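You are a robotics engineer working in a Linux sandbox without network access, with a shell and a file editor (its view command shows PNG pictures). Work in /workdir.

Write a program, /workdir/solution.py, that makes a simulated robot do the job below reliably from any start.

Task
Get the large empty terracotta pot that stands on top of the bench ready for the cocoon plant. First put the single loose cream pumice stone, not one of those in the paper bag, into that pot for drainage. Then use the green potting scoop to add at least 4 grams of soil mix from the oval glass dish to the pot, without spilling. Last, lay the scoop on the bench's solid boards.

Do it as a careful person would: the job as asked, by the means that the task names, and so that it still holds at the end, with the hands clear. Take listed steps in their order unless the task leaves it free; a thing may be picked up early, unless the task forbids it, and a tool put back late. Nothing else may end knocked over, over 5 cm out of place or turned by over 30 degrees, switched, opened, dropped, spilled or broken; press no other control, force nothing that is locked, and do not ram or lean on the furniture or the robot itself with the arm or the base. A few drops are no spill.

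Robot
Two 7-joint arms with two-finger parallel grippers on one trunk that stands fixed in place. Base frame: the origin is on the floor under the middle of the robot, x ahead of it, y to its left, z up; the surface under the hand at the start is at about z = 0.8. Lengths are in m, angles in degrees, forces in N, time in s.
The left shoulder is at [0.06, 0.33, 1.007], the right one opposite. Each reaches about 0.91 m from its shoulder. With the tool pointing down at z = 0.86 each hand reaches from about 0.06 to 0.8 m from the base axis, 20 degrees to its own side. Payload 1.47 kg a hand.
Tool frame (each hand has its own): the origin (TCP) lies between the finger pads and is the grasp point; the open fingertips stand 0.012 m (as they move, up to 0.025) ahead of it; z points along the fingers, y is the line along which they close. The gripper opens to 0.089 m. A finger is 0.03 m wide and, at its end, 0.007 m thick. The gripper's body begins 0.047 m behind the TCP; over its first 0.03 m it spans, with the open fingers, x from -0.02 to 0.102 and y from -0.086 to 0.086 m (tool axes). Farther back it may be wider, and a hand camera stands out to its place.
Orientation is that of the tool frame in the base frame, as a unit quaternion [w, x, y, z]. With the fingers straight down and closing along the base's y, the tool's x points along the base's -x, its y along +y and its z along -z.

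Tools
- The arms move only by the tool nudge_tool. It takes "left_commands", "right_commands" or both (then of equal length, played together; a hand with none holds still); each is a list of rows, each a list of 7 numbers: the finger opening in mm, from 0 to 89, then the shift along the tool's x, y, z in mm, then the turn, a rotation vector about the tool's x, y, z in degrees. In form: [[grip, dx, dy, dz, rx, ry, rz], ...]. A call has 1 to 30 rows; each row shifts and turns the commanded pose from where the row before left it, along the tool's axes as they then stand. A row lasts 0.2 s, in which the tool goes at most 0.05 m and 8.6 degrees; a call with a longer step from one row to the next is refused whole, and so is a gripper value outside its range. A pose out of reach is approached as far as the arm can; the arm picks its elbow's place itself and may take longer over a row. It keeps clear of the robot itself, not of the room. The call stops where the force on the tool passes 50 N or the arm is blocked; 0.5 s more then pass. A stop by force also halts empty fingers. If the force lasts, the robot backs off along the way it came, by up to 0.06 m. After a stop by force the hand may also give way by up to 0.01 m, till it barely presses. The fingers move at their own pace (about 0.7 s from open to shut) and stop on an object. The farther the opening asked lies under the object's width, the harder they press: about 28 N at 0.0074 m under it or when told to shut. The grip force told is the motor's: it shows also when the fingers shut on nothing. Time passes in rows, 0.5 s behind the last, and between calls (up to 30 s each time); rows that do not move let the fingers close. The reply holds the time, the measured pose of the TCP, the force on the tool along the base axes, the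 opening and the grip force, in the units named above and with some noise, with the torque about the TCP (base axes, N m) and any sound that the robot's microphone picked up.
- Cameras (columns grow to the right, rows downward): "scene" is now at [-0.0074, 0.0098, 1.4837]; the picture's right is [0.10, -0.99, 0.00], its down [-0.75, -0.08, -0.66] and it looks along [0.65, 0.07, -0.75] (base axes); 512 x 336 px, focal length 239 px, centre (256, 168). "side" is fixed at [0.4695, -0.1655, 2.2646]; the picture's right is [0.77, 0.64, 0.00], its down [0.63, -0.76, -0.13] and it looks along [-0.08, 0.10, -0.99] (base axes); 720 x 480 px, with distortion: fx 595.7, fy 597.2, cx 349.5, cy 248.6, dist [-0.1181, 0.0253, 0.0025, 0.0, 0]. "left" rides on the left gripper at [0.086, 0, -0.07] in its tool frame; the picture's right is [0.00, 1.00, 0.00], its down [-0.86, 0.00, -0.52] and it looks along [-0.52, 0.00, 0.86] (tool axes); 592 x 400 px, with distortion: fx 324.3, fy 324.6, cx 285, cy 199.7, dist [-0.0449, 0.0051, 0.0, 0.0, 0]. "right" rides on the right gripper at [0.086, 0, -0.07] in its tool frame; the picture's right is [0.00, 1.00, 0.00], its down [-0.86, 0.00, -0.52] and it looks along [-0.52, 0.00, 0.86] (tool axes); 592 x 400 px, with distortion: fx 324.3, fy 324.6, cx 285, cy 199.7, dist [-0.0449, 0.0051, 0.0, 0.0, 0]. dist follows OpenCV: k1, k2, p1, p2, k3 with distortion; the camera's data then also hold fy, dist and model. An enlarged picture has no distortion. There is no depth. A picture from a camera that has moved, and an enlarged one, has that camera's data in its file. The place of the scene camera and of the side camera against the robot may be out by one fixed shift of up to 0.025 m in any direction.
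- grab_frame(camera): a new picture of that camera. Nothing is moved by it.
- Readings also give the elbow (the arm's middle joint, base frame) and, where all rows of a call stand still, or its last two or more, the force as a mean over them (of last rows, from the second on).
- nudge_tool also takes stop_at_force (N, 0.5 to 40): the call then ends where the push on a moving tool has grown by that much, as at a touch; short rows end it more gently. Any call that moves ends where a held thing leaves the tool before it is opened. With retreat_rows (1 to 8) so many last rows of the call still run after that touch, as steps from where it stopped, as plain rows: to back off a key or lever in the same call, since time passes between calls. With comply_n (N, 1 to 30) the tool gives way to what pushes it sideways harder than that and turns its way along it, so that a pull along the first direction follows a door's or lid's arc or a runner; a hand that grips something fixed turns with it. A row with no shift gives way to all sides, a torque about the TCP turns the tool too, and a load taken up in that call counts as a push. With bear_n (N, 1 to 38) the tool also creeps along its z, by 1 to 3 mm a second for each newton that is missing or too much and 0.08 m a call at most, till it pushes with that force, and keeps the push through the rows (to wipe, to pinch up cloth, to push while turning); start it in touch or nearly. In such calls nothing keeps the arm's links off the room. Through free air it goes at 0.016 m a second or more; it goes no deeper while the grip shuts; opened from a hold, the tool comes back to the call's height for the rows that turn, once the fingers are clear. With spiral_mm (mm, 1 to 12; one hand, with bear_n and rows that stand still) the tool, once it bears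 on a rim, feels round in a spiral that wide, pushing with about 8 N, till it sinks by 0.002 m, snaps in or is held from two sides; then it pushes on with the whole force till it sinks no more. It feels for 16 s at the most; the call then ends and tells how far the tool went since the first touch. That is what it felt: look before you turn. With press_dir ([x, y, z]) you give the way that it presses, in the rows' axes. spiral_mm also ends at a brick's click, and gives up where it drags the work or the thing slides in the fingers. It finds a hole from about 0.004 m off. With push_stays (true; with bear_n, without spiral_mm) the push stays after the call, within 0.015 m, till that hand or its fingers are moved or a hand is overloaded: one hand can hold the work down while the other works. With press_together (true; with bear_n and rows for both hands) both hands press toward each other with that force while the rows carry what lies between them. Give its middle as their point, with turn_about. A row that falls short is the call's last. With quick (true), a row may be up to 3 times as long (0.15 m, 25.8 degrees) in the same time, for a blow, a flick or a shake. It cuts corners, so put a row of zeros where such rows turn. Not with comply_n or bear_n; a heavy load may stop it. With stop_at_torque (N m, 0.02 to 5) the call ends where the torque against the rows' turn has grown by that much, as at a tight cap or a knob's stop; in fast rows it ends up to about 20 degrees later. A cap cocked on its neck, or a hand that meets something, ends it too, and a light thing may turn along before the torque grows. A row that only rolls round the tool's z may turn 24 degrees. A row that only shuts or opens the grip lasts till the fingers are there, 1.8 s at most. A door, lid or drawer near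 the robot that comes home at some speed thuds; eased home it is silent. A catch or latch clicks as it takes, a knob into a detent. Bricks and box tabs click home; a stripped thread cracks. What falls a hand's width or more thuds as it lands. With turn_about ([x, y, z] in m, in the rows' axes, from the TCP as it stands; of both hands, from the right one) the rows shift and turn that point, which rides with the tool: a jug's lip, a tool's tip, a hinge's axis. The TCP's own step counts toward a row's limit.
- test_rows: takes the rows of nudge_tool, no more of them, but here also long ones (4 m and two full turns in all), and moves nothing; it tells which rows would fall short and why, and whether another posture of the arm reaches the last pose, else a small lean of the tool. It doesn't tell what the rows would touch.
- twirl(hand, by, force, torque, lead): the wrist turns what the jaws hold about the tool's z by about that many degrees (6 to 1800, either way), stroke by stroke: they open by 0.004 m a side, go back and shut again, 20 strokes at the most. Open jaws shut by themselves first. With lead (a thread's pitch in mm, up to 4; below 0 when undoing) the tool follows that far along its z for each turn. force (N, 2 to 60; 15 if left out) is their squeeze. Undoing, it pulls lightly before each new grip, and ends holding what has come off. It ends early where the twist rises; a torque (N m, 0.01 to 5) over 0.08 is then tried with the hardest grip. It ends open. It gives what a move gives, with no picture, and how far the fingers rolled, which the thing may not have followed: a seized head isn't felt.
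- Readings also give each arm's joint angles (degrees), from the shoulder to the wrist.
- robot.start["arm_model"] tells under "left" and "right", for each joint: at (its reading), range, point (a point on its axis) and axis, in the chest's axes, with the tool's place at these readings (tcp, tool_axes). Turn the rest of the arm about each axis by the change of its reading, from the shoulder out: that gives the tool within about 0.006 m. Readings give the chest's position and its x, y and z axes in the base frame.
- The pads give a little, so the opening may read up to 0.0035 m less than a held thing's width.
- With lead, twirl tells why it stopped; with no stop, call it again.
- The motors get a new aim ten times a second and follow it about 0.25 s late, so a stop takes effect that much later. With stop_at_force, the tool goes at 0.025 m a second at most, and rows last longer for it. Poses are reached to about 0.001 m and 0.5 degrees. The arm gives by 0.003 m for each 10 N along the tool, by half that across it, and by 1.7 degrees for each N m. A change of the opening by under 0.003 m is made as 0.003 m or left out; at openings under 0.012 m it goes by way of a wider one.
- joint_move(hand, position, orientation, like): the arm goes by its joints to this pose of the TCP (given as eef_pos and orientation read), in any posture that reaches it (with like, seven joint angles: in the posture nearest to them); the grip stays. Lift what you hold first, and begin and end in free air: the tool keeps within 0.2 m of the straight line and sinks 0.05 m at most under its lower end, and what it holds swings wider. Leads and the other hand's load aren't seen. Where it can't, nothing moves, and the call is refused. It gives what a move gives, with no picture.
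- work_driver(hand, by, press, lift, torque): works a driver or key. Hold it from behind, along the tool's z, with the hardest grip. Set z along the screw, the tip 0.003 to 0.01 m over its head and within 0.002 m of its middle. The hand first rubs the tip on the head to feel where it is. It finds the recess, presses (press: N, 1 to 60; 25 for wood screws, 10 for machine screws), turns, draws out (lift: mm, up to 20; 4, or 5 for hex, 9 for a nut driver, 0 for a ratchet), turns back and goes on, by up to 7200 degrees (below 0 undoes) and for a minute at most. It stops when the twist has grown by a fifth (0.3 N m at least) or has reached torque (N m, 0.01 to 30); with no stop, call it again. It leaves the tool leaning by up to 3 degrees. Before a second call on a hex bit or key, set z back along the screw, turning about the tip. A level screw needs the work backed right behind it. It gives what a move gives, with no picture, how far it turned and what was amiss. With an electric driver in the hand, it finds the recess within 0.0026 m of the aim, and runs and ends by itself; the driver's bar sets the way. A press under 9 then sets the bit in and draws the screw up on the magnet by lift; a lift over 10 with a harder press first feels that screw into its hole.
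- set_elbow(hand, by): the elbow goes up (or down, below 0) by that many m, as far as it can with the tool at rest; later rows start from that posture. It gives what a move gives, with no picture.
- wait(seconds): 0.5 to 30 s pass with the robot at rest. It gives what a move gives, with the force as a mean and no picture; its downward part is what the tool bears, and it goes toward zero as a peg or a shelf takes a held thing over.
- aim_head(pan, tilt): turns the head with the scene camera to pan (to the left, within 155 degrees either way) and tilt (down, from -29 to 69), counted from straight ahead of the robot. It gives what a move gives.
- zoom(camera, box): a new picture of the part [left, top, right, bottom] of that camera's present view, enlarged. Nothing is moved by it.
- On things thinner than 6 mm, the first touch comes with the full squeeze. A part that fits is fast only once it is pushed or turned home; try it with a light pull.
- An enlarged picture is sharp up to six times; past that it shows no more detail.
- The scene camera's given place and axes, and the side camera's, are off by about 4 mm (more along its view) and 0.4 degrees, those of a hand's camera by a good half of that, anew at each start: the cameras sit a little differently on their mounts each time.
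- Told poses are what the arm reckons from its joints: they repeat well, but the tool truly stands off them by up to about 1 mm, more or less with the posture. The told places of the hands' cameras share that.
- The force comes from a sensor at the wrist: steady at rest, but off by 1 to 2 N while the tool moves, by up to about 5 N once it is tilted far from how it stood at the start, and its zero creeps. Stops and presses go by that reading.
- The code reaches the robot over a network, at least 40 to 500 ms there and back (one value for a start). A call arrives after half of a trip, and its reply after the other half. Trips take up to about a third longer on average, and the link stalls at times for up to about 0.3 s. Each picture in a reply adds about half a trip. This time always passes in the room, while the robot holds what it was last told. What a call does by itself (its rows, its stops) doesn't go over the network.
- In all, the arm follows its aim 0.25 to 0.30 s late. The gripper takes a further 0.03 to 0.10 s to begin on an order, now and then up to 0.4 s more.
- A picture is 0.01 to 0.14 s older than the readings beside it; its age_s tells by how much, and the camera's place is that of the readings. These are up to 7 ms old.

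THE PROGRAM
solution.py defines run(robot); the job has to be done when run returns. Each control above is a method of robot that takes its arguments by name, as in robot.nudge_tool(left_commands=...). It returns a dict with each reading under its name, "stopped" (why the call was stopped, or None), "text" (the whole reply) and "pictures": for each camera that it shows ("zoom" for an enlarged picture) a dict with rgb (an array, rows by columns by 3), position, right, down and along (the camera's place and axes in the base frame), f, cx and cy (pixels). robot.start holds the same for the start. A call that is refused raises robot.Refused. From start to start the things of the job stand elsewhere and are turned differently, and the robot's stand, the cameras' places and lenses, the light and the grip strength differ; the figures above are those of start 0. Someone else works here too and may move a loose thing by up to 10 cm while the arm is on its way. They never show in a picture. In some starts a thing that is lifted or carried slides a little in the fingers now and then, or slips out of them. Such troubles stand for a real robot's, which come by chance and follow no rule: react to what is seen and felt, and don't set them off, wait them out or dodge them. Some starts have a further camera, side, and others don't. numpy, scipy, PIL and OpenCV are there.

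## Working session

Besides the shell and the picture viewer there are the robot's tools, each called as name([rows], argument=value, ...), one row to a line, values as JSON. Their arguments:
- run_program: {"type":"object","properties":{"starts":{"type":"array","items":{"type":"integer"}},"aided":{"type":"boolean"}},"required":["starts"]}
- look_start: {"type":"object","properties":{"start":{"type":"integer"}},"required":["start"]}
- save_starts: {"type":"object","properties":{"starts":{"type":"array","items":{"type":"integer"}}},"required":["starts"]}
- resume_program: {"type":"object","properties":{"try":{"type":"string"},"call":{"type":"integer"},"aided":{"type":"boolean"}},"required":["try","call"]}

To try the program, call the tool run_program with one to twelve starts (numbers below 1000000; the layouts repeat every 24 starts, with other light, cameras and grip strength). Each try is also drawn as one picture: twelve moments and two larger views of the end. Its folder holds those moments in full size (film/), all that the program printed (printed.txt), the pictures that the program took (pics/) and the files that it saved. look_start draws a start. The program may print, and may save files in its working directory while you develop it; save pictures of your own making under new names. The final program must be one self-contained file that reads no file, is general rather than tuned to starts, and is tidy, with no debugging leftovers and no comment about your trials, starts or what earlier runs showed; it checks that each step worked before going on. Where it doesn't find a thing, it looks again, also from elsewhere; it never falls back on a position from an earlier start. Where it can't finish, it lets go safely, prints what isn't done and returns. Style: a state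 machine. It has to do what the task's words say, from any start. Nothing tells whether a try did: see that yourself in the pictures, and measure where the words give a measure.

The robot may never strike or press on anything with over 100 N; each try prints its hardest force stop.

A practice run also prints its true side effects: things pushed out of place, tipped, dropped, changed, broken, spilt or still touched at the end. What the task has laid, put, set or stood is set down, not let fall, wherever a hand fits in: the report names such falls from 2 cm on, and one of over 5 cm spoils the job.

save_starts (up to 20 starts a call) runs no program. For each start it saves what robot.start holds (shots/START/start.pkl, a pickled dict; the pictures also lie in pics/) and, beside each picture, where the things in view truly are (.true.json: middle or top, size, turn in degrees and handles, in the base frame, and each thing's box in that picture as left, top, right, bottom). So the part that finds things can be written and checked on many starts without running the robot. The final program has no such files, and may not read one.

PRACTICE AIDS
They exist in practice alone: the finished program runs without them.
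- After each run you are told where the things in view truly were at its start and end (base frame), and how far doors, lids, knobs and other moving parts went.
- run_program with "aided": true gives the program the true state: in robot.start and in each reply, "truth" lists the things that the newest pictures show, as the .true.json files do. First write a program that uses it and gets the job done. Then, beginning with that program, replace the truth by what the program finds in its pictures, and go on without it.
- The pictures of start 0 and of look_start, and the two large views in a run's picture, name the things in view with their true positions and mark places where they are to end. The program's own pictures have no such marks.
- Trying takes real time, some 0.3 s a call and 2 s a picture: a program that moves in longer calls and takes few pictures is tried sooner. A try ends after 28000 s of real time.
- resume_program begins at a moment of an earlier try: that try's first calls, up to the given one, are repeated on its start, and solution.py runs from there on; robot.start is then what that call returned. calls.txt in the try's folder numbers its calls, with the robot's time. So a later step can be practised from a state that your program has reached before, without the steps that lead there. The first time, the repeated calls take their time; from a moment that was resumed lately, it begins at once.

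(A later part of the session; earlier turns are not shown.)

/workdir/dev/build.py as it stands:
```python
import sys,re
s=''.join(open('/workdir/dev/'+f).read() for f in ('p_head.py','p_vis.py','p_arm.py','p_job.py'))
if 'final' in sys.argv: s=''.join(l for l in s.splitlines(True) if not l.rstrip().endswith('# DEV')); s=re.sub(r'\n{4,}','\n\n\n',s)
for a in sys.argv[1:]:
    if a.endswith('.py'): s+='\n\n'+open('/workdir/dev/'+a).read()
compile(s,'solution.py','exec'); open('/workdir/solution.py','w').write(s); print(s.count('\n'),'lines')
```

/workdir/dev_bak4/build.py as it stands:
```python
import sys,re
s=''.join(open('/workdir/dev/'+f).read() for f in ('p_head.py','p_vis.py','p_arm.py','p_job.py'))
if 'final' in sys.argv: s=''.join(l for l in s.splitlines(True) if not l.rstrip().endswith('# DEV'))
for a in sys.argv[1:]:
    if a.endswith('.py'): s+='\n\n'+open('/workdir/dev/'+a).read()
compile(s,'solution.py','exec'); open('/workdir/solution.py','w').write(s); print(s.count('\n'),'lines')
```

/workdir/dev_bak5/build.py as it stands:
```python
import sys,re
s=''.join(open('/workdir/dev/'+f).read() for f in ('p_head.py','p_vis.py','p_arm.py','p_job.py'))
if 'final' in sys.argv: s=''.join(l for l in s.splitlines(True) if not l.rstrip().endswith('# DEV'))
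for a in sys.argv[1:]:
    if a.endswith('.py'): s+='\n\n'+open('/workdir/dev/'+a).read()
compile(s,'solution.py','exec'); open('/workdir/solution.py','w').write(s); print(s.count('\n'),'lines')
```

run_program(starts=[408,415,416])

```text
start 408: the program ran to its end; ended at 46 s after 30 calls; force stops 0; side effects: none; picture: runs/049_start408/film.png
truly, at the start (base frame, m): pumice stone middle [0.36, 0.382, 0.811], turned -6.0 degrees; large terracotta pot middle [0.388, -0.229, 0.849], turned -116.0 degrees; green potting scoop middle [0.402, -0.37, 0.804], turned 9.0 degrees; oval glass dish middle [0.39, 0.1, 0.826], turned -90.0 degrees; potting bench top [0.46, 0.05, 0.8], turned -90.0 degrees; cocoon plant leaf middle [0.528, -0.027, 0.805], turned 40.0 degrees; cocoon plant leaf middle [0.583, 0.041, 0.805], turned -70.0 degrees; sprung prong of the tweezer spoon middle [0.565, 0.261, 0.805], turned to -0.0 degrees (shut 0.0, open 15.0); cocoon plant leaf middle [0.572, -0.103, 0.805], turned -140.0 degrees; tool drawer middle [0.416, 0.05, 0.705], slid to 0.0 (shut 0.0, open 0.32); tweezer spoon middle [0.581, 0.285, 0.805], turned 70.0 degrees
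truly, at the end (base frame, m): pumice stone middle [0.36, 0.382, 0.811], turned -6.0 degrees; large terracotta pot middle [0.388, -0.229, 0.849], turned -116.0 degrees; green potting scoop middle [0.402, -0.409, 0.804], turned 60.0 degrees; oval glass dish middle [0.39, 0.1, 0.826], turned -90.0 degrees; potting bench top [0.46, 0.05, 0.8], turned -90.0 degrees; cream glazed pot middle [0.575, -0.335, 0.858], turned -90.0 degrees; pebble cup middle [0.575, -0.495, 0.838], turned -90.0 degrees; cloth drawer middle [0.417, -0.483, 0.705], slid to 0.0 (shut 0.0, open 0.32); lid middle [0.6, 0.605, 0.894], turned -90.0 degrees; shrivelled leaf middle [0.543, -0.182, 0.803], turned -55.0 degrees; fertiliser jar middle [0.6, 0.605, 0.849], turned -90.0 degrees; moisture meter middle [0.675, -0.668, 0.813], turned -90.0 degrees; cocoon plant leaf middle [0.572, -0.103, 0.805], turned -140.0 degrees; pot saucer middle [0.575, -0.71, 0.81], turned -90.0 degrees; fertiliser saucer middle [0.625, 0.44, 0.809], turned -90.0 degrees; tweezer spoon middle [0.581, 0.285, 0.805], turned 70.0 degrees
truly, parts that move: sprung prong of the tweezer spoon turns from 0 (shut) to 15 (open) degrees: -0 at the start, -0 to -0 on the way, -0 at the end; tool drawer slides from 0 (shut) to 320 (open) mm: 0 at the start, 0 to 0 on the way, 0 at the end; cloth drawer slides from 0 (shut) to 320 (open) mm: 0 at the start, 0 to 0 on the way, 0 at the end

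start 415: the program ran to its end; ended at 48 s after 30 calls; force stops 0; side effects: none; picture: runs/049_start415/film.png
truly, at the start (base frame, m): pumice stone middle [0.337, 0.402, 0.811], turned -177.0 degrees; large terracotta pot middle [0.387, -0.175, 0.849], turned 113.0 degrees; green potting scoop middle [0.453, -0.374, 0.804], turned 50.0 degrees; oval glass dish middle [0.44, 0.15, 0.826], turned -90.0 degrees; potting bench top [0.51, 0.1, 0.8], turned -90.0 degrees; cocoon plant leaf middle [0.578, 0.022, 0.805], turned 40.0 degrees; cream glazed pot middle [0.625, -0.285, 0.858], turned -90.0 degrees; shrivelled leaf middle [0.593, -0.132, 0.803], turned -55.0 degrees
truly, at the end (base frame, m): pumice stone middle [0.337, 0.402, 0.811], turned -177.0 degrees; large terracotta pot middle [0.387, -0.175, 0.849], turned 113.0 degrees; green potting scoop middle [0.454, -0.415, 0.804], turned 30.0 degrees; oval glass dish middle [0.44, 0.15, 0.826], turned -90.0 degrees; potting bench top [0.51, 0.1, 0.8], turned -90.0 degrees; pebble cup middle [0.625, -0.445, 0.838], turned -90.0 degrees; cream glazed pot middle [0.625, -0.285, 0.858], turned -90.0 degrees; cloth drawer middle [0.467, -0.433, 0.705], slid to 0.0 (shut 0.0, open 0.32); box of nitrile gloves middle [0.395, -0.535, 0.719], turned -90.0 degrees; folded cleaning cloth middle [0.425, -0.32, 0.696], turned -93.0 degrees; moisture meter middle [0.725, -0.618, 0.813], turned -90.0 degrees; pot saucer middle [0.625, -0.66, 0.81], turned -90.0 degrees; lid middle [0.65, 0.655, 0.894], turned -90.0 degrees; shrivelled leaf middle [0.593, -0.132, 0.803], turned -55.0 degrees; fertiliser jar middle [0.65, 0.655, 0.849], turned -90.0 degrees; fertiliser saucer middle [0.675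, 0.49, 0.809], turned -90.0 degrees
truly, parts that move: sprung prong of the tweezer spoon turns from 0 (shut) to 15 (open) degrees: -0 at the start, -0 to -0 on the way, -0 at the end; cloth drawer slides from 0 (shut) to 320 (open) mm: 0 at the start, 0 to 0 on the way, 0 at the end

start 416: the program ran to its end; ended at 48 s after 30 calls; force stops 0; side effects: none; picture: runs/049_start416/film.png
truly, at the start (base frame, m): pumice stone middle [0.534, 0.436, 0.811], turned 17.0 degrees; large terracotta pot middle [0.4, -0.15, 0.849], turned -90.0 degrees; green potting scoop middle [0.4, -0.41, 0.804], turned -135.0 degrees; oval glass dish middle [0.368, 0.12, 0.826], turned 86.0 degrees; potting bench top [0.46, 0.05, 0.8], turned -90.0 degrees; shrivelled leaf middle [0.543, -0.182, 0.803], turned -55.0 degrees; cream glazed pot middle [0.575, -0.335, 0.858], turned -90.0 degrees; cocoon plant leaf middle [0.528, -0.028, 0.805], turned 40.0 degrees; cocoon plant leaf middle [0.572, -0.103, 0.805], turned -140.0 degrees
truly, at the end (base frame, m): pumice stone middle [0.534, 0.436, 0.811], turned 17.0 degrees; large terracotta pot middle [0.4, -0.15, 0.849], turned -90.0 degrees; green potting scoop middle [0.398, -0.411, 0.804], turned 90.0 degrees; oval glass dish middle [0.368, 0.12, 0.826], turned 86.0 degrees; potting bench top [0.46, 0.05, 0.8], turned -90.0 degrees; cream glazed pot middle [0.575, -0.335, 0.858], turned -90.0 degrees; pebble cup middle [0.575, -0.495, 0.838], turned -90.0 degrees; cloth drawer middle [0.417, -0.483, 0.705], slid to 0.0 (shut 0.0, open 0.32); lid middle [0.6, 0.605, 0.894], turned -90.0 degrees; shrivelled leaf middle [0.543, -0.182, 0.803], turned -55.0 degrees; fertiliser jar middle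 [0.6, 0.605, 0.849], turned -90.0 degrees; moisture meter middle [0.675, -0.668, 0.813], turned -90.0 degrees; fertiliser saucer middle [0.625, 0.44, 0.809], turned -90.0 degrees; pot saucer middle [0.575, -0.71, 0.81], turned -90.0 degrees; cocoon plant leaf middle [0.572, -0.103, 0.805], turned -140.0 degrees; tweezer spoon middle [0.581, 0.285, 0.805], turned 70.0 degrees
truly, parts that move: sprung prong of the tweezer spoon turns from 0 (shut) to 15 (open) degrees: -0 at the start, -0 to -0 on the way, -0 at the end; tool drawer slides from 0 (shut) to 320 (open) mm: 0 at the start, 0 to 0 on the way, 0 at the end; cloth drawer slides from 0 (shut) to 320 (open) mm: 0 at the start, 0 to 0 on the way, 0 at the end
```

```bash
cd /workdir/dev; for d in ../runs/049_*; do grep -E "^(fetch|hold|!!|scoop|==|carry)" $d/log.txt | tail -9 | cut -c1-90| tr '\n' '|'; echo; done; python build.py final; cp ../solution.py final_e.py; python build.py; sed -n '/def lay_scoop/,/the end/p' p_job.py
```

```text
scoop 0.9022 (0.41 -0.366 0.8112) 5|== pick_scoop 12.2|== fetch_scoop 12.2|fetch (180 -0.003 6) 0|== lay_scoop 34.2|carry (-18.57 -21.08 7.749 136.4 -2.817 66.27 110)|hold 0.743 (0.0024 -0.0042 0.0155) -10.58 -0.3022 load 0|scoop 0.9436 (0.4077 -0.4105 0.8112) 60|== pick_scoop 46.2|
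scoop 0.8777 (0.456 -0.376 0.8112) 45|== pick_scoop 12.7|== fetch_scoop 12.7|fetch (180 -0.003 6) 0|== lay_scoop 35.9|carry (-28.36 -10.12 16.88 125.6 -1.169 68.52 138.5)|hold 0.7757 (0.0005 -0.0018 0.0137) -11.88 0.7524 load 0|scoop 0.942 (0.4597 -0.4153 0.8112) 30|== pick_scoop 47.6|
scoop 0.8972 (0.402 -0.416 0.8112) 230|== pick_scoop 12.3|== fetch_scoop 12.3|fetch (180 -0.003 6) 0|== lay_scoop 33.6|carry (-6.738 -24.96 -2.72 140.3 -7.792 64.09 84.27)|hold 0.771 (-0.0011 -0.0008 0.0178) -10.73 -0.0974 load 0|scoop 0.9092 (0.4003 -0.4102 0.8112) 90|== pick_scoop 48.3|
1285 lines
1318 lines
    def lay_scoop(self):
        hand = self.work_with(self.right)
        tools = (rest @ self.hold.inverse() for rest in self.resting_places())
        down = hand.reachable(tool for tool in tools if not self.crowding(tool, SCOOP_OPENING))
        self.scoop = down @ self.hold
        hand.carry(down.raised(CARRY_Z - SCOOP_REST_Z))
        hand.move(down.raised(0.05))
        with suppress(Setback):  # an odd grasp may hide the scoop; the touch tells enough then
            self.check_hold()
        down = self.scoop @ self.hold.inverse()
        hand.move(down.raised(0.03))
        if not hand.feel(down.raised(-0.015), force=2.5) or hand.pose.p[2] > down.p[2] + 0.024:
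            raise Setback("the scoop did not come to rest on the boards")
        hand.grip(SCOOP_OPENING)
        hand.move(hand.pose.raised(0.03), step=0.01)
        hand.opening = WIDE_OPEN
        hand.move(down.raised(0.18))
        self.scoop = self.locate_scoop()
        if self.bench.room_at(self.scoop.apply(SCOOP_OUTLINE)).min() <= 0:
            raise Setback("the scoop does not lie on the bare boards")
        self.scoop_laid = True
        return self.next_step()

    # ---- the end
```

run_program(starts=[420,421,422,423,424,425,426,427,428,429,430,431])

```text
start 420: the program ran to its end; ended at 175 s after 100 calls; force stops 0; side effects: none; picture: runs/050_start420/film.png
truly, at the start (base frame, m): pumice stone middle [0.409, 0.459, 0.811], turned 68.0 degrees; large terracotta pot middle [0.4, -0.1, 0.849], turned -90.0 degrees; green potting scoop middle [0.454, -0.341, 0.804], turned 82.0 degrees; oval glass dish middle [0.39, 0.15, 0.826], turned -90.0 degrees; potting bench top [0.46, 0.1, 0.8], turned -90.0 degrees; cocoon plant leaf middle [0.528, 0.022, 0.805], turned 40.0 degrees; cream glazed pot middle [0.575, -0.285, 0.858], turned -90.0 degrees; shrivelled leaf middle [0.543, -0.132, 0.803], turned -55.0 degrees; cocoon plant leaf middle [0.583, 0.091, 0.805], turned -70.0 degrees; sprung prong of the tweezer spoon middle [0.565, 0.311, 0.805], turned to -0.0 degrees (shut 0.0, open 15.0); cocoon plant leaf middle [0.572, -0.053, 0.805], turned -140.0 degrees; tool drawer middle [0.416, 0.1, 0.705], slid to 0.0 (shut 0.0, open 0.32); tweezer spoon middle [0.581, 0.335, 0.805], turned 70.0 degrees
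truly, at the end (base frame, m): pumice stone middle [0.375, -0.112, 0.815], turned -9.0 degrees; large terracotta pot middle [0.4, -0.1, 0.849], turned -90.0 degrees; green potting scoop middle [0.409, -0.371, 0.804], turned 60.0 degrees; oval glass dish middle [0.39, 0.15, 0.826], turned -90.0 degrees; potting bench top [0.46, 0.1, 0.8], turned -90.0 degrees; lid middle [0.6, 0.655, 0.894], turned -90.0 degrees; pebble cup middle [0.575, -0.445, 0.838], turned -90.0 degrees; fertiliser jar middle [0.6, 0.655, 0.849], turned -90.0 degrees; fertiliser saucer middle [0.625, 0.49, 0.809], turned -90.0 degrees; cream glazed pot middle [0.575, -0.285, 0.858], turned -90.0 degrees; tweezer spoon middle [0.581, 0.335, 0.805], turned 70.0 degrees; pot saucer middle [0.575, -0.66, 0.81], turned -90.0 degrees; sprung prong of the tweezer spoon middle [0.565, 0.311, 0.805], turned to -0.0 degrees (shut 0.0, open 15.0); moisture meter middle [0.675, -0.618, 0.813], turned -90.0 degrees
truly, parts that move: sprung prong of the tweezer spoon turns from 0 (shut) to 15 (open) degrees: -0 at the start, -0 to -0 on the way, -0 at the end; tool drawer slides from 0 (shut) to 320 (open) mm: 0 at the start, 0 to 0 on the way, 0 at the end; label drawer slides from 0 (shut) to 320 (open) mm: 0 at the start, 0 to 0 on the way, 0 at the end; kitchen scale tare button slides from 0 (shut) to 2 (open) mm: -0 at the start, -0 to -0 on the way, -0 at the end; cloth drawer slides from 0 (shut) to 320 (open) mm: 0 at the start, 0 to 0 on the way, 0 at the end
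soil area 30.7 poured 13.8 {'survey': 2}
Done: the stone and the soil mix are in the pot, and the scoop lies on the bench.

start 421: the program ran to its end; ended at 173 s after 90 calls; force stops 0; side effects: none; picture: runs/050_start421/film.png
truly, at the start (base frame, m): pumice stone middle [0.453, 0.336, 0.811], turned 171.0 degrees; large terracotta pot middle [0.339, -0.154, 0.849], turned -16.0 degrees; green potting scoop middle [0.353, -0.384, 0.804], turned 108.0 degrees; oval glass dish middle [0.39, 0.1, 0.826], turned -90.0 degrees; potting bench top [0.46, 0.05, 0.8], turned -90.0 degrees; cocoon plant leaf middle [0.528, -0.028, 0.805], turned 40.0 degrees; cocoon plant leaf middle [0.583, 0.041, 0.805], turned -70.0 degrees; cream glazed pot middle [0.575, -0.335, 0.858], turned -90.0 degrees; shrivelled leaf middle [0.543, -0.182, 0.803], turned -55.0 degrees; sprung prong of the tweezer spoon middle [0.565, 0.261, 0.805], turned to -0.0 degrees (shut 0.0, open 15.0); cocoon plant leaf middle [0.572, -0.103, 0.805], turned -140.0 degrees; tool drawer middle [0.416, 0.05, 0.705], slid to 0.0 (shut 0.0, open 0.32); tweezer spoon middle [0.581, 0.285, 0.805], turned 70.0 degrees
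truly, at the end (base frame, m): pumice stone middle [0.355, -0.184, 0.816], turned -91.0 degrees; large terracotta pot middle [0.339, -0.154, 0.849], turned -16.0 degrees; green potting scoop middle [0.354, -0.383, 0.804], turned 60.0 degrees; oval glass dish middle [0.39, 0.1, 0.826], turned -90.0 degrees; potting bench top [0.46, 0.05, 0.8], turned -90.0 degrees; lid middle [0.6, 0.605, 0.894], turned -90.0 degrees; pebble cup middle [0.575, -0.495, 0.838], turned -90.0 degrees; fertiliser jar middle [0.6, 0.605, 0.849], turned -90.0 degrees; cream glazed pot middle [0.575, -0.335, 0.858], turned -90.0 degrees; fertiliser saucer middle [0.625, 0.44, 0.809], turned -90.0 degrees; kitchen scale tare button middle [0.509, 0.74, 0.819], slid to -0.0 (shut 0.0, open 0.002); moisture meter middle [0.675, -0.668, 0.813], turned -90.0 degrees; tweezer spoon middle [0.581, 0.285, 0.805], turned 70.0 degrees; pot saucer middle [0.575, -0.71, 0.81], turned -90.0 degrees; sprung prong of the tweezer spoon middle [0.565, 0.261, 0.805], turned to -0.0 degrees (shut 0.0, open 15.0)
truly, parts that move: sprung prong of the tweezer spoon turns from 0 (shut) to 15 (open) degrees: -0 at the start, -0 to -0 on the way, -0 at the end; tool drawer slides from 0 (shut) to 320 (open) mm: 0 at the start, 0 to 0 on the way, 0 at the end; kitchen scale tare button slides from 0 (shut) to 2 (open) mm: -0 at the start, -0 to -0 on the way, -0 at the end; label drawer slides from 0 (shut) to 320 (open) mm: 0 at the start, 0 to 0 on the way, 0 at the end; cloth drawer slides from 0 (shut) to 320 (open) mm: 0 at the start, 0 to 0 on the way, 0 at the end
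soil area 31.6 poured 13.2 {'survey': 2}
Done: the stone and the soil mix are in the pot, and the scoop lies on the bench.

start 422: the program ran to its end; ended at 144 s after 90 calls; force stops 0; side effects: none; picture: runs/050_start422/film.png
truly, at the start (base frame, m): pumice stone middle [0.295, 0.269, 0.811], turned -150.0 degrees; large terracotta pot middle [0.467, -0.144, 0.849], turned -172.0 degrees; green potting scoop middle [0.333, -0.361, 0.804], turned 126.0 degrees; oval glass dish middle [0.44, 0.1, 0.826], turned -90.0 degrees; potting bench top [0.51, 0.05, 0.8], turned -90.0 degrees; cocoon plant leaf middle [0.578, -0.028, 0.805], turned 40.0 degrees; cocoon plant leaf middle [0.633, 0.041, 0.805], turned -70.0 degrees
truly, at the end (base frame, m): pumice stone middle [0.468, -0.166, 0.816], turned 168.0 degrees; large terracotta pot middle [0.467, -0.144, 0.849], turned -172.0 degrees; green potting scoop middle [0.381, -0.363, 0.804], turned 60.0 degrees; oval glass dish middle [0.44, 0.1, 0.826], turned -90.0 degrees; potting bench top [0.51, 0.05, 0.8], turned -90.0 degrees; lid middle [0.65, 0.605, 0.894], turned -90.0 degrees; pebble cup middle [0.625, -0.495, 0.838], turned -90.0 degrees; fertiliser jar middle [0.65, 0.605, 0.849], turned -90.0 degrees; cream glazed pot middle [0.625, -0.335, 0.858], turned -90.0 degrees; fertiliser saucer middle [0.675, 0.44, 0.809], turned -90.0 degrees; kitchen scale tare button middle [0.559, 0.74, 0.819], slid to -0.0 (shut 0.0, open 0.002); tweezer spoon middle [0.631, 0.285, 0.805], turned 70.0 degrees
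truly, parts that move: tool drawer slides from 0 (shut) to 320 (open) mm: 0 at the start, 0 to 0 on the way, 0 at the end; kitchen scale tare button slides from 0 (shut) to 2 (open) mm: -0 at the start, -0 to -0 on the way, -0 at the end; sprung prong of the tweezer spoon turns from 0 (shut) to 15 (open) degrees: -0 at the start, -0 to -0 on the way, -0 at the end; label drawer slides from 0 (shut) to 320 (open) mm: 0 at the start, 0 to 0 on the way, 0 at the end; cloth drawer slides from 0 (shut) to 320 (open) mm: 0 at the start, 0 to 0 on the way, 0 at the end
soil area 36.5 poured 14.7 {'survey': 2}
Done: the stone and the soil mix are in the pot, and the scoop lies on the bench.

start 423: the program ran to its end; ended at 156 s after 90 calls; force stops 0; side effects: none; picture: runs/050_start423/film.png
truly, at the start (base frame, m): pumice stone middle [0.344, 0.489, 0.811], turned 114.0 degrees; large terracotta pot middle [0.367, -0.191, 0.849], turned -164.0 degrees; green potting scoop middle [0.377, -0.441, 0.804], turned 141.0 degrees; oval glass dish middle [0.39, 0.1, 0.826], turned -90.0 degrees; potting bench top [0.46, 0.05, 0.8], turned -90.0 degrees; shrivelled leaf middle [0.543, -0.182, 0.803], turned -55.0 degrees; cream glazed pot middle [0.575, -0.335, 0.858], turned -90.0 degrees; cocoon plant leaf middle [0.528, -0.028, 0.805], turned 40.0 degrees; cocoon plant leaf middle [0.572, -0.103, 0.805], turned -140.0 degrees; cocoon plant leaf middle [0.583, 0.041, 0.805], turned -70.0 degrees
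truly, at the end (base frame, m): pumice stone middle [0.389, -0.216, 0.819], turned -47.0 degrees; large terracotta pot middle [0.367, -0.191, 0.849], turned -164.0 degrees; green potting scoop middle [0.378, -0.441, 0.804], turned 60.0 degrees; oval glass dish middle [0.39, 0.1, 0.826], turned -90.0 degrees; potting bench top [0.46, 0.05, 0.8], turned -90.0 degrees; lid middle [0.6, 0.605, 0.894], turned -90.0 degrees; pebble cup middle [0.575, -0.495, 0.838], turned -90.0 degrees; fertiliser jar middle [0.6, 0.605, 0.849], turned -90.0 degrees; cream glazed pot middle [0.575, -0.335, 0.858], turned -90.0 degrees; fertiliser saucer middle [0.625, 0.44, 0.809], turned -90.0 degrees; kitchen scale tare button middle [0.509, 0.74, 0.819], slid to -0.0 (shut 0.0, open 0.002); moisture meter middle [0.675, -0.668, 0.813], turned -90.0 degrees; tweezer spoon middle [0.581, 0.285, 0.805], turned 70.0 degrees; pot saucer middle [0.575, -0.71, 0.81], turned -90.0 degrees; sprung prong of the tweezer spoon middle [0.565, 0.261, 0.805], turned to -0.0 degrees (shut 0.0, open 15.0)
truly, parts that move: sprung prong of the tweezer spoon turns from 0 (shut) to 15 (open) degrees: -0 at the start, -0 to -0 on the way, -0 at the end; kitchen scale tare button slides from 0 (shut) to 2 (open) mm: -0 at the start, -0 to -0 on the way, -0 at the end; label drawer slides from 0 (shut) to 320 (open) mm: 0 at the start, 0 to 0 on the way, 0 at the end; tool drawer slides from 0 (shut) to 320 (open) mm: 0 at the start, 0 to 0 on the way, 0 at the end; cloth drawer slides from 0 (shut) to 320 (open) mm: 0 at the start, 0 to 0 on the way, 0 at the end
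soil area 31.6 poured 11.8 {'survey': 2}
Done: the stone and the soil mix are in the pot, and the scoop lies on the bench.

start 424: the program ran to its end; ended at 167 s after 90 calls; force stops 0; side effects: none; picture: runs/050_start424/film.png
truly, at the start (base frame, m): pumice stone middle [0.569, 0.399, 0.811], turned -92.0 degrees; large terracotta pot middle [0.375, -0.146, 0.849], turned 30.0 degrees; green potting scoop middle [0.396, -0.35, 0.804], turned 40.0 degrees; oval glass dish middle [0.44, 0.15, 0.826], turned -90.0 degrees; potting bench top [0.51, 0.1, 0.8], turned -90.0 degrees; cocoon plant leaf middle [0.578, 0.022, 0.805], turned 40.0 degrees; cocoon plant leaf middle [0.633, 0.091, 0.805], turned -70.0 degrees; shrivelled leaf middle [0.593, -0.132, 0.803], turned -55.0 degrees; cream glazed pot middle [0.625, -0.285, 0.858], turned -90.0 degrees; tool drawer middle [0.466, 0.1, 0.705], slid to 0.0 (shut 0.0, open 0.32); cocoon plant leaf middle [0.622, -0.053, 0.805], turned -140.0 degrees; sprung prong of the tweezer spoon middle [0.615, 0.311, 0.805], turned to -0.0 degrees (shut 0.0, open 15.0)
truly, at the end (base frame, m): pumice stone middle [0.383, -0.135, 0.818], turned -162.0 degrees; large terracotta pot middle [0.375, -0.146, 0.849], turned 30.0 degrees; green potting scoop middle [0.411, -0.381, 0.804], turned 31.0 degrees; oval glass dish middle [0.44, 0.15, 0.826], turned -90.0 degrees; potting bench top [0.51, 0.1, 0.8], turned -90.0 degrees; lid middle [0.65, 0.655, 0.894], turned -90.0 degrees; pebble cup middle [0.625, -0.445, 0.838], turned -90.0 degrees; fertiliser jar middle [0.65, 0.655, 0.849], turned -90.0 degrees; cream glazed pot middle [0.625, -0.285, 0.858], turned -90.0 degrees; fertiliser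 saucer middle [0.675, 0.49, 0.809], turned -90.0 degrees; pot saucer middle [0.625, -0.66, 0.81], turned -90.0 degrees; tweezer spoon middle [0.631, 0.335, 0.805], turned 70.0 degrees; sprung prong of the tweezer spoon middle [0.615, 0.311, 0.805], turned to -0.0 degrees (shut 0.0, open 15.0)
truly, parts that move: tool drawer slides from 0 (shut) to 320 (open) mm: 0 at the start, 0 to 0 on the way, 0 at the end; sprung prong of the tweezer spoon turns from 0 (shut) to 15 (open) degrees: -0 at the start, -0 to -0 on the way, -0 at the end; label drawer slides from 0 (shut) to 320 (open) mm: 0 at the start, 0 to 0 on the way, 0 at the end; cloth drawer slides from 0 (shut) to 320 (open) mm: 0 at the start, 0 to 0 on the way, 0 at the end
soil area 34.2 poured 13.9 {'survey': 2}
Done: the stone and the soil mix are in the pot, and the scoop lies on the bench.

start 425: the program ran to its end; ended at 183 s after 90 calls; force stops 0; side effects: none; picture: runs/050_start425/film.png
truly, at the start (base frame, m): pumice stone middle [0.237, 0.481, 0.811], turned 87.0 degrees; large terracotta pot middle [0.34, -0.113, 0.849], turned 61.0 degrees; green potting scoop middle [0.456, -0.363, 0.804], turned -78.0 degrees; oval glass dish middle [0.39, 0.15, 0.826], turned -90.0 degrees; potting bench top [0.46, 0.1, 0.8], turned -90.0 degrees; shrivelled leaf middle [0.543, -0.132, 0.803], turned -55.0 degrees; cream glazed pot middle [0.575, -0.285, 0.858], turned -90.0 degrees; cocoon plant leaf middle [0.528, 0.022, 0.805], turned 40.0 degrees; cocoon plant leaf middle [0.583, 0.091, 0.805], turned -70.0 degrees; cocoon plant leaf middle [0.572, -0.053, 0.805], turned -140.0 degrees; sprung prong of the tweezer spoon middle [0.565, 0.311, 0.805], turned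 to -0.0 degrees (shut 0.0, open 15.0)
truly, at the end (base frame, m): pumice stone middle [0.345, -0.104, 0.818], turned -22.0 degrees; large terracotta pot middle [0.34, -0.113, 0.849], turned 61.0 degrees; green potting scoop middle [0.43, -0.352, 0.804], turned 60.0 degrees; oval glass dish middle [0.39, 0.15, 0.826], turned -90.0 degrees; potting bench top [0.46, 0.1, 0.8], turned -90.0 degrees; lid middle [0.6, 0.655, 0.894], turned -90.0 degrees; pebble cup middle [0.575, -0.445, 0.838], turned -90.0 degrees; fertiliser jar middle [0.6, 0.655, 0.849], turned -90.0 degrees; fertiliser saucer middle [0.625, 0.49, 0.809], turned -90.0 degrees; cream glazed pot middle [0.575, -0.285, 0.858], turned -90.0 degrees; pot saucer middle [0.575, -0.66, 0.81], turned -90.0 degrees; tweezer spoon middle [0.581, 0.335, 0.805], turned 70.0 degrees; sprung prong of the tweezer spoon middle [0.565, 0.311, 0.805], turned to -0.0 degrees (shut 0.0, open 15.0); moisture meter middle [0.675, -0.618, 0.813], turned -90.0 degrees
truly, parts that move: sprung prong of the tweezer spoon turns from 0 (shut) to 15 (open) degrees: -0 at the start, -0 to -0 on the way, -0 at the end; label drawer slides from 0 (shut) to 320 (open) mm: 0 at the start, 0 to 0 on the way, 0 at the end; kitchen scale tare button slides from 0 (shut) to 2 (open) mm: -0 at the start, -0 to -0 on the way, -0 at the end; tool drawer slides from 0 (shut) to 320 (open) mm: 0 at the start, 0 to 0 on the way, 0 at the end; cloth drawer slides from 0 (shut) to 320 (open) mm: 0 at the start, 0 to 0 on the way, 0 at the end
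soil area 36.2 poured 12.3 {'survey': 2}
Done: the stone and the soil mix are in the pot, and the scoop lies on the bench.

start 426: the program ran to its end; ended at 215 s after 100 calls; force stops 0; side effects: none; picture: runs/050_start426/film.png
truly, at the start (base frame, m): pumice stone middle [0.512, 0.345, 0.811], turned 18.0 degrees; large terracotta pot middle [0.312, -0.162, 0.849], turned 148.0 degrees; green potting scoop middle [0.421, -0.35, 0.804], turned -53.0 degrees; oval glass dish middle [0.39, 0.1, 0.826], turned -90.0 degrees; potting bench top [0.46, 0.05, 0.8], turned -90.0 degrees; cocoon plant leaf middle [0.528, -0.028, 0.805], turned 40.0 degrees; cocoon plant leaf middle [0.583, 0.041, 0.805], turned -70.0 degrees; cocoon plant leaf middle [0.572, -0.103, 0.805], turned -140.0 degrees; sprung prong of the tweezer spoon middle [0.565, 0.261, 0.805], turned to -0.0 degrees (shut 0.0, open 15.0); tool drawer middle [0.416, 0.05, 0.705], slid to 0.0 (shut 0.0, open 0.32); shrivelled leaf middle [0.543, -0.182, 0.803], turned -55.0 degrees
truly, at the end (base frame, m): pumice stone middle [0.302, -0.17, 0.818], turned -99.0 degrees; large terracotta pot middle [0.312, -0.162, 0.849], turned 148.0 degrees; green potting scoop middle [0.389, -0.344, 0.804], turned 90.0 degrees; oval glass dish middle [0.39, 0.1, 0.826], turned -90.0 degrees; potting bench top [0.46, 0.05, 0.8], turned -90.0 degrees; lid middle [0.6, 0.605, 0.894], turned -90.0 degrees; pebble cup middle [0.575, -0.495, 0.838], turned -90.0 degrees; fertiliser jar middle [0.6, 0.605, 0.849], turned -90.0 degrees; cream glazed pot middle [0.575, -0.335, 0.858], turned -90.0 degrees; fertiliser saucer middle [0.625, 0.44, 0.809], turned -90.0 degrees; kitchen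 scale tare button middle [0.509, 0.74, 0.819], slid to -0.0 (shut 0.0, open 0.002); moisture meter middle [0.675, -0.668, 0.813], turned -90.0 degrees; tweezer spoon middle [0.581, 0.285, 0.805], turned 70.0 degrees; pot saucer middle [0.575, -0.71, 0.81], turned -90.0 degrees; sprung prong of the tweezer spoon middle [0.565, 0.261, 0.805], turned to -0.0 degrees (shut 0.0, open 15.0)
truly, parts that move: sprung prong of the tweezer spoon turns from 0 (shut) to 15 (open) degrees: -0 at the start, -0 to -0 on the way, -0 at the end; tool drawer slides from 0 (shut) to 320 (open) mm: 0 at the start, 0 to 0 on the way, 0 at the end; kitchen scale tare button slides from 0 (shut) to 2 (open) mm: -0 at the start, -0 to -0 on the way, -0 at the end; label drawer slides from 0 (shut) to 320 (open) mm: 0 at the start, 0 to 0 on the way, 0 at the end; cloth drawer slides from 0 (shut) to 320 (open) mm: 0 at the start, 0 to 0 on the way, 0 at the end
soil area 28.1 poured 13.8 {'survey': 2}
Done: the stone and the soil mix are in the pot, and the scoop lies on the bench.

start 427: the program ran to its end; ended at 163 s after 90 calls; force stops 0; side effects: none; picture: runs/050_start427/film.png
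truly, at the start (base frame, m): pumice stone middle [0.259, 0.318, 0.811], turned 108.0 degrees; large terracotta pot middle [0.431, -0.169, 0.849], turned -178.0 degrees; green potting scoop middle [0.414, -0.433, 0.804], turned 106.0 degrees; oval glass dish middle [0.346, 0.112, 0.826], turned 101.0 degrees; potting bench top [0.46, 0.05, 0.8], turned -90.0 degrees; cocoon plant leaf middle [0.528, -0.027, 0.805], turned 40.0 degrees; cocoon plant leaf middle [0.583, 0.041, 0.805], turned -70.0 degrees; cream glazed pot middle [0.575, -0.335, 0.858], turned -90.0 degrees
truly, at the end (base frame, m): pumice stone middle [0.458, -0.156, 0.815], turned 119.0 degrees; large terracotta pot middle [0.431, -0.169, 0.849], turned -178.0 degrees; green potting scoop middle [0.4, -0.433, 0.804], turned 60.0 degrees; oval glass dish middle [0.346, 0.112, 0.826], turned 101.0 degrees; potting bench top [0.46, 0.05, 0.8], turned -90.0 degrees; lid middle [0.6, 0.605, 0.894], turned -90.0 degrees; pebble cup middle [0.575, -0.495, 0.838], turned -90.0 degrees; fertiliser jar middle [0.6, 0.605, 0.849], turned -90.0 degrees; cream glazed pot middle [0.575, -0.335, 0.858], turned -90.0 degrees; fertiliser saucer middle [0.625, 0.44, 0.809], turned -90.0 degrees; kitchen scale tare button middle [0.509, 0.74, 0.819], slid to -0.0 (shut 0.0, open 0.002); moisture meter middle [0.675, -0.668, 0.813], turned -90.0 degrees; tweezer spoon middle [0.581, 0.285, 0.805], turned 70.0 degrees; pot saucer middle [0.575, -0.71, 0.81], turned -90.0 degrees; sprung prong of the tweezer spoon middle [0.565, 0.261, 0.805], turned to -0.0 degrees (shut 0.0, open 15.0)
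truly, parts that move: sprung prong of the tweezer spoon turns from 0 (shut) to 15 (open) degrees: -0 at the start, -0 to -0 on the way, -0 at the end; tool drawer slides from 0 (shut) to 320 (open) mm: 0 at the start, 0 to 0 on the way, 0 at the end; kitchen scale tare button slides from 0 (shut) to 2 (open) mm: -0 at the start, -0 to -0 on the way, -0 at the end; label drawer slides from 0 (shut) to 320 (open) mm: 0 at the start, 0 to 0 on the way, 0 at the end; cloth drawer slides from 0 (shut) to 320 (open) mm: 0 at the start, 0 to 0 on the way, 0 at the end
soil area 38.4 poured 16.3 {'survey': 2}
Done: the stone and the soil mix are in the pot, and the scoop lies on the bench.

start 428: the program ran to its end; ended at 168 s after 100 calls; force stops 0; side effects: none; picture: runs/050_start428/film.png
truly, at the start (base frame, m): pumice stone middle [0.292, 0.507, 0.811], turned 119.0 degrees; large terracotta pot middle [0.295, -0.152, 0.849], turned 178.0 degrees; green potting scoop middle [0.344, -0.291, 0.804], turned -12.0 degrees; oval glass dish middle [0.39, 0.1, 0.826], turned -90.0 degrees; potting bench top [0.46, 0.05, 0.8], turned -90.0 degrees; shrivelled leaf middle [0.543, -0.182, 0.803], turned -55.0 degrees; cocoon plant leaf middle [0.528, -0.028, 0.805], turned 40.0 degrees; cocoon plant leaf middle [0.572, -0.103, 0.805], turned -140.0 degrees; sprung prong of the tweezer spoon middle [0.565, 0.261, 0.805], turned to -0.0 degrees (shut 0.0, open 15.0); cocoon plant leaf middle [0.583, 0.041, 0.805], turned -70.0 degrees; cream glazed pot middle [0.575, -0.335, 0.858], turned -90.0 degrees; tweezer spoon middle [0.581, 0.285, 0.805], turned 70.0 degrees; tool drawer middle [0.416, 0.05, 0.705], slid to 0.0 (shut 0.0, open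 0.32)
truly, at the end (base frame, m): pumice stone middle [0.263, -0.167, 0.816], turned 143.0 degrees; large terracotta pot middle [0.295, -0.152, 0.849], turned 178.0 degrees; green potting scoop middle [0.344, -0.308, 0.804], turned 60.0 degrees; oval glass dish middle [0.39, 0.1, 0.826], turned -90.0 degrees; potting bench top [0.46, 0.05, 0.8], turned -90.0 degrees; lid middle [0.6, 0.605, 0.894], turned -90.0 degrees; pebble cup middle [0.575, -0.495, 0.838], turned -90.0 degrees; fertiliser jar middle [0.6, 0.605, 0.849], turned -90.0 degrees; cream glazed pot middle [0.575, -0.335, 0.858], turned -90.0 degrees; fertiliser saucer middle [0.625, 0.44, 0.809], turned -90.0 degrees; kitchen scale tare button middle [0.509, 0.74, 0.819], slid to -0.0 (shut 0.0, open 0.002); moisture meter middle [0.675, -0.668, 0.813], turned -90.0 degrees; tweezer spoon middle [0.581, 0.285, 0.805], turned 70.0 degrees; pot saucer middle [0.575, -0.71, 0.81], turned -90.0 degrees; sprung prong of the tweezer spoon middle [0.565, 0.261, 0.805], turned to -0.0 degrees (shut 0.0, open 15.0)
truly, parts that move: sprung prong of the tweezer spoon turns from 0 (shut) to 15 (open) degrees: -0 at the start, -0 to -0 on the way, -0 at the end; tool drawer slides from 0 (shut) to 320 (open) mm: 0 at the start, 0 to 0 on the way, 0 at the end; kitchen scale tare button slides from 0 (shut) to 2 (open) mm: -0 at the start, -0 to -0 on the way, -0 at the end; label drawer slides from 0 (shut) to 320 (open) mm: 0 at the start, 0 to 0 on the way, 0 at the end; cloth drawer slides from 0 (shut) to 320 (open) mm: 0 at the start, 0 to 0 on the way, 0 at the end
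soil area 35.6 poured 13.0 {'survey': 2}
Done: the stone and the soil mix are in the pot, and the scoop lies on the bench.

start 429: the program ran to its end; ended at 145 s after 90 calls; force stops 0; side effects: none; picture: runs/050_start429/film.png
truly, at the start (base frame, m): pumice stone middle [0.301, 0.503, 0.811], turned 88.0 degrees; large terracotta pot middle [0.409, -0.197, 0.849], turned 39.0 degrees; green potting scoop middle [0.286, -0.397, 0.804], turned 57.0 degrees; oval glass dish middle [0.353, 0.151, 0.826], turned -93.0 degrees; potting bench top [0.46, 0.05, 0.8], turned -90.0 degrees; shrivelled leaf middle [0.543, -0.182, 0.803], turned -55.0 degrees; cream glazed pot middle [0.575, -0.335, 0.858], turned -90.0 degrees; cocoon plant leaf middle [0.572, -0.103, 0.805], turned -140.0 degrees; cocoon plant leaf middle [0.528, -0.028, 0.805], turned 40.0 degrees; cocoon plant leaf middle [0.583, 0.041, 0.805], turned -70.0 degrees; sprung prong of the tweezer spoon middle [0.565, 0.261, 0.805], turned to -0.0 degrees (shut 0.0, open 15.0)
truly, at the end (base frame, m): pumice stone middle [0.404, -0.19, 0.818], turned -16.0 degrees; large terracotta pot middle [0.409, -0.197, 0.849], turned 39.0 degrees; green potting scoop middle [0.316, -0.442, 0.804], turned 60.0 degrees; oval glass dish middle [0.353, 0.151, 0.826], turned -93.0 degrees; potting bench top [0.46, 0.05, 0.8], turned -90.0 degrees; lid middle [0.6, 0.605, 0.894], turned -90.0 degrees; pebble cup middle [0.575, -0.495, 0.838], turned -90.0 degrees; fertiliser jar middle [0.6, 0.605, 0.849], turned -90.0 degrees; cream glazed pot middle [0.575, -0.335, 0.858], turned -90.0 degrees; fertiliser saucer middle [0.625, 0.44, 0.809], turned -90.0 degrees; kitchen scale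 tare button middle [0.509, 0.74, 0.819], slid to -0.0 (shut 0.0, open 0.002); moisture meter middle [0.675, -0.668, 0.813], turned -90.0 degrees; tweezer spoon middle [0.581, 0.285, 0.805], turned 70.0 degrees; pot saucer middle [0.575, -0.71, 0.81], turned -90.0 degrees; sprung prong of the tweezer spoon middle [0.565, 0.261, 0.805], turned to -0.0 degrees (shut 0.0, open 15.0)
truly, parts that move: sprung prong of the tweezer spoon turns from 0 (shut) to 15 (open) degrees: -0 at the start, -0 to -0 on the way, -0 at the end; kitchen scale tare button slides from 0 (shut) to 2 (open) mm: -0 at the start, -0 to -0 on the way, -0 at the end; label drawer slides from 0 (shut) to 320 (open) mm: 0 at the start, 0 to 0 on the way, 0 at the end; tool drawer slides from 0 (shut) to 320 (open) mm: 0 at the start, 0 to 0 on the way, 0 at the end; cloth drawer slides from 0 (shut) to 320 (open) mm: 0 at the start, 0 to 0 on the way, 0 at the end
soil area 43.0 poured 12.3 {'survey': 2}
Done: the stone and the soil mix are in the pot, and the scoop lies on the bench.

start 430: the program ran to its end; ended at 163 s after 90 calls; force stops 0; side effects: none; picture: runs/050_start430/film.png
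truly, at the start (base frame, m): pumice stone middle [0.521, 0.513, 0.811], turned 36.0 degrees; large terracotta pot middle [0.4, -0.15, 0.849], turned -90.0 degrees; green potting scoop middle [0.321, -0.328, 0.804], turned -20.0 degrees; oval glass dish middle [0.39, 0.1, 0.826], turned -90.0 degrees; potting bench top [0.46, 0.05, 0.8], turned -90.0 degrees; cocoon plant leaf middle [0.528, -0.028, 0.805], turned 40.0 degrees; cocoon plant leaf middle [0.583, 0.041, 0.805], turned -70.0 degrees; sprung prong of the tweezer spoon middle [0.565, 0.261, 0.805], turned to -0.0 degrees (shut 0.0, open 15.0); shrivelled leaf middle [0.543, -0.182, 0.803], turned -55.0 degrees; tweezer spoon middle [0.581, 0.285, 0.805], turned 70.0 degrees; cream glazed pot middle [0.575, -0.335, 0.858], turned -90.0 degrees; tool drawer middle [0.416, 0.05, 0.705], slid to 0.0 (shut 0.0, open 0.32); cocoon plant leaf middle [0.572, -0.103, 0.805], turned -140.0 degrees
truly, at the end (base frame, m): pumice stone middle [0.408, -0.096, 0.815], turned -113.0 degrees; large terracotta pot middle [0.415, -0.123, 0.849], turned -90.0 degrees; green potting scoop middle [0.32, -0.322, 0.804], turned 60.0 degrees; oval glass dish middle [0.39, 0.1, 0.826], turned -90.0 degrees; potting bench top [0.46, 0.05, 0.8], turned -90.0 degrees; lid middle [0.6, 0.605, 0.894], turned -90.0 degrees; pebble cup middle [0.575, -0.495, 0.838], turned -90.0 degrees; fertiliser jar middle [0.6, 0.605, 0.849], turned -90.0 degrees; cream glazed pot middle [0.575, -0.335, 0.858], turned -90.0 degrees; fertiliser saucer middle [0.625, 0.44, 0.809], turned -90.0 degrees; kitchen scale tare button middle [0.509, 0.74, 0.819], slid to -0.0 (shut 0.0, open 0.002); tweezer spoon middle [0.581, 0.285, 0.805], turned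 70.0 degrees; moisture meter middle [0.675, -0.668, 0.813], turned -90.0 degrees; pot saucer middle [0.575, -0.71, 0.81], turned -90.0 degrees; sprung prong of the tweezer spoon middle [0.565, 0.261, 0.805], turned to -0.0 degrees (shut 0.0, open 15.0)
truly, parts that move: sprung prong of the tweezer spoon turns from 0 (shut) to 15 (open) degrees: -0 at the start, -0 to -0 on the way, -0 at the end; tool drawer slides from 0 (shut) to 320 (open) mm: 0 at the start, 0 to 0 on the way, 0 at the end; kitchen scale tare button slides from 0 (shut) to 2 (open) mm: -0 at the start, -0 to -0 on the way, -0 at the end; label drawer slides from 0 (shut) to 320 (open) mm: 0 at the start, 0 to 0 on the way, 0 at the end; cloth drawer slides from 0 (shut) to 320 (open) mm: 0 at the start, 0 to 0 on the way, 0 at the end
place_stone: the left hand lost what it held
soil area 30.4 poured 12.4 {'survey': 3}
Done: the stone and the soil mix are in the pot, and the scoop lies on the bench.

start 431: the program ran to its end; ended at 145 s after 90 calls; force stops 0; side effects: none; picture: runs/050_start431/film.png
truly, at the start (base frame, m): pumice stone middle [0.463, 0.384, 0.811], turned 78.0 degrees; large terracotta pot middle [0.361, -0.157, 0.849], turned 166.0 degrees; green potting scoop middle [0.346, -0.367, 0.804], turned 33.0 degrees; oval glass dish middle [0.44, 0.1, 0.826], turned -90.0 degrees; potting bench top [0.51, 0.05, 0.8], turned -90.0 degrees; cocoon plant leaf middle [0.578, -0.027, 0.805], turned 40.0 degrees; cocoon plant leaf middle [0.633, 0.041, 0.805], turned -70.0 degrees; sprung prong of the tweezer spoon middle [0.615, 0.261, 0.805], turned to -0.0 degrees (shut 0.0, open 15.0)
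truly, at the end (base frame, m): pumice stone middle [0.386, -0.165, 0.815], turned -4.0 degrees; large terracotta pot middle [0.361, -0.157, 0.849], turned 166.0 degrees; green potting scoop middle [0.39, -0.426, 0.804], turned 60.0 degrees; oval glass dish middle [0.44, 0.1, 0.826], turned -90.0 degrees; potting bench top [0.51, 0.05, 0.8], turned -90.0 degrees; lid middle [0.65, 0.605, 0.894], turned -90.0 degrees; pebble cup middle [0.625, -0.495, 0.838], turned -90.0 degrees; fertiliser jar middle [0.65, 0.605, 0.849], turned -90.0 degrees; cream glazed pot middle [0.625, -0.335, 0.858], turned -90.0 degrees; fertiliser saucer middle [0.675, 0.44, 0.809], turned -90.0 degrees; kitchen scale tare button middle [0.559, 0.74, 0.819], slid to -0.0 (shut 0.0, open 0.002)
truly, parts that move: sprung prong of the tweezer spoon turns from 0 (shut) to 15 (open) degrees: -0 at the start, -0 to -0 on the way, -0 at the end; kitchen scale tare button slides from 0 (shut) to 2 (open) mm: -0 at the start, -0 to -0 on the way, -0 at the end; label drawer slides from 0 (shut) to 320 (open) mm: 0 at the start, 0 to 0 on the way, 0 at the end; tool drawer slides from 0 (shut) to 320 (open) mm: 0 at the start, 0 to 0 on the way, 0 at the end; cloth drawer slides from 0 (shut) to 320 (open) mm: 0 at the start, 0 to 0 on the way, 0 at the end
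soil area 34.2 poured 12.0 {'survey': 2}
Done: the stone and the soil mix are in the pot, and the scoop lies on the bench.
```

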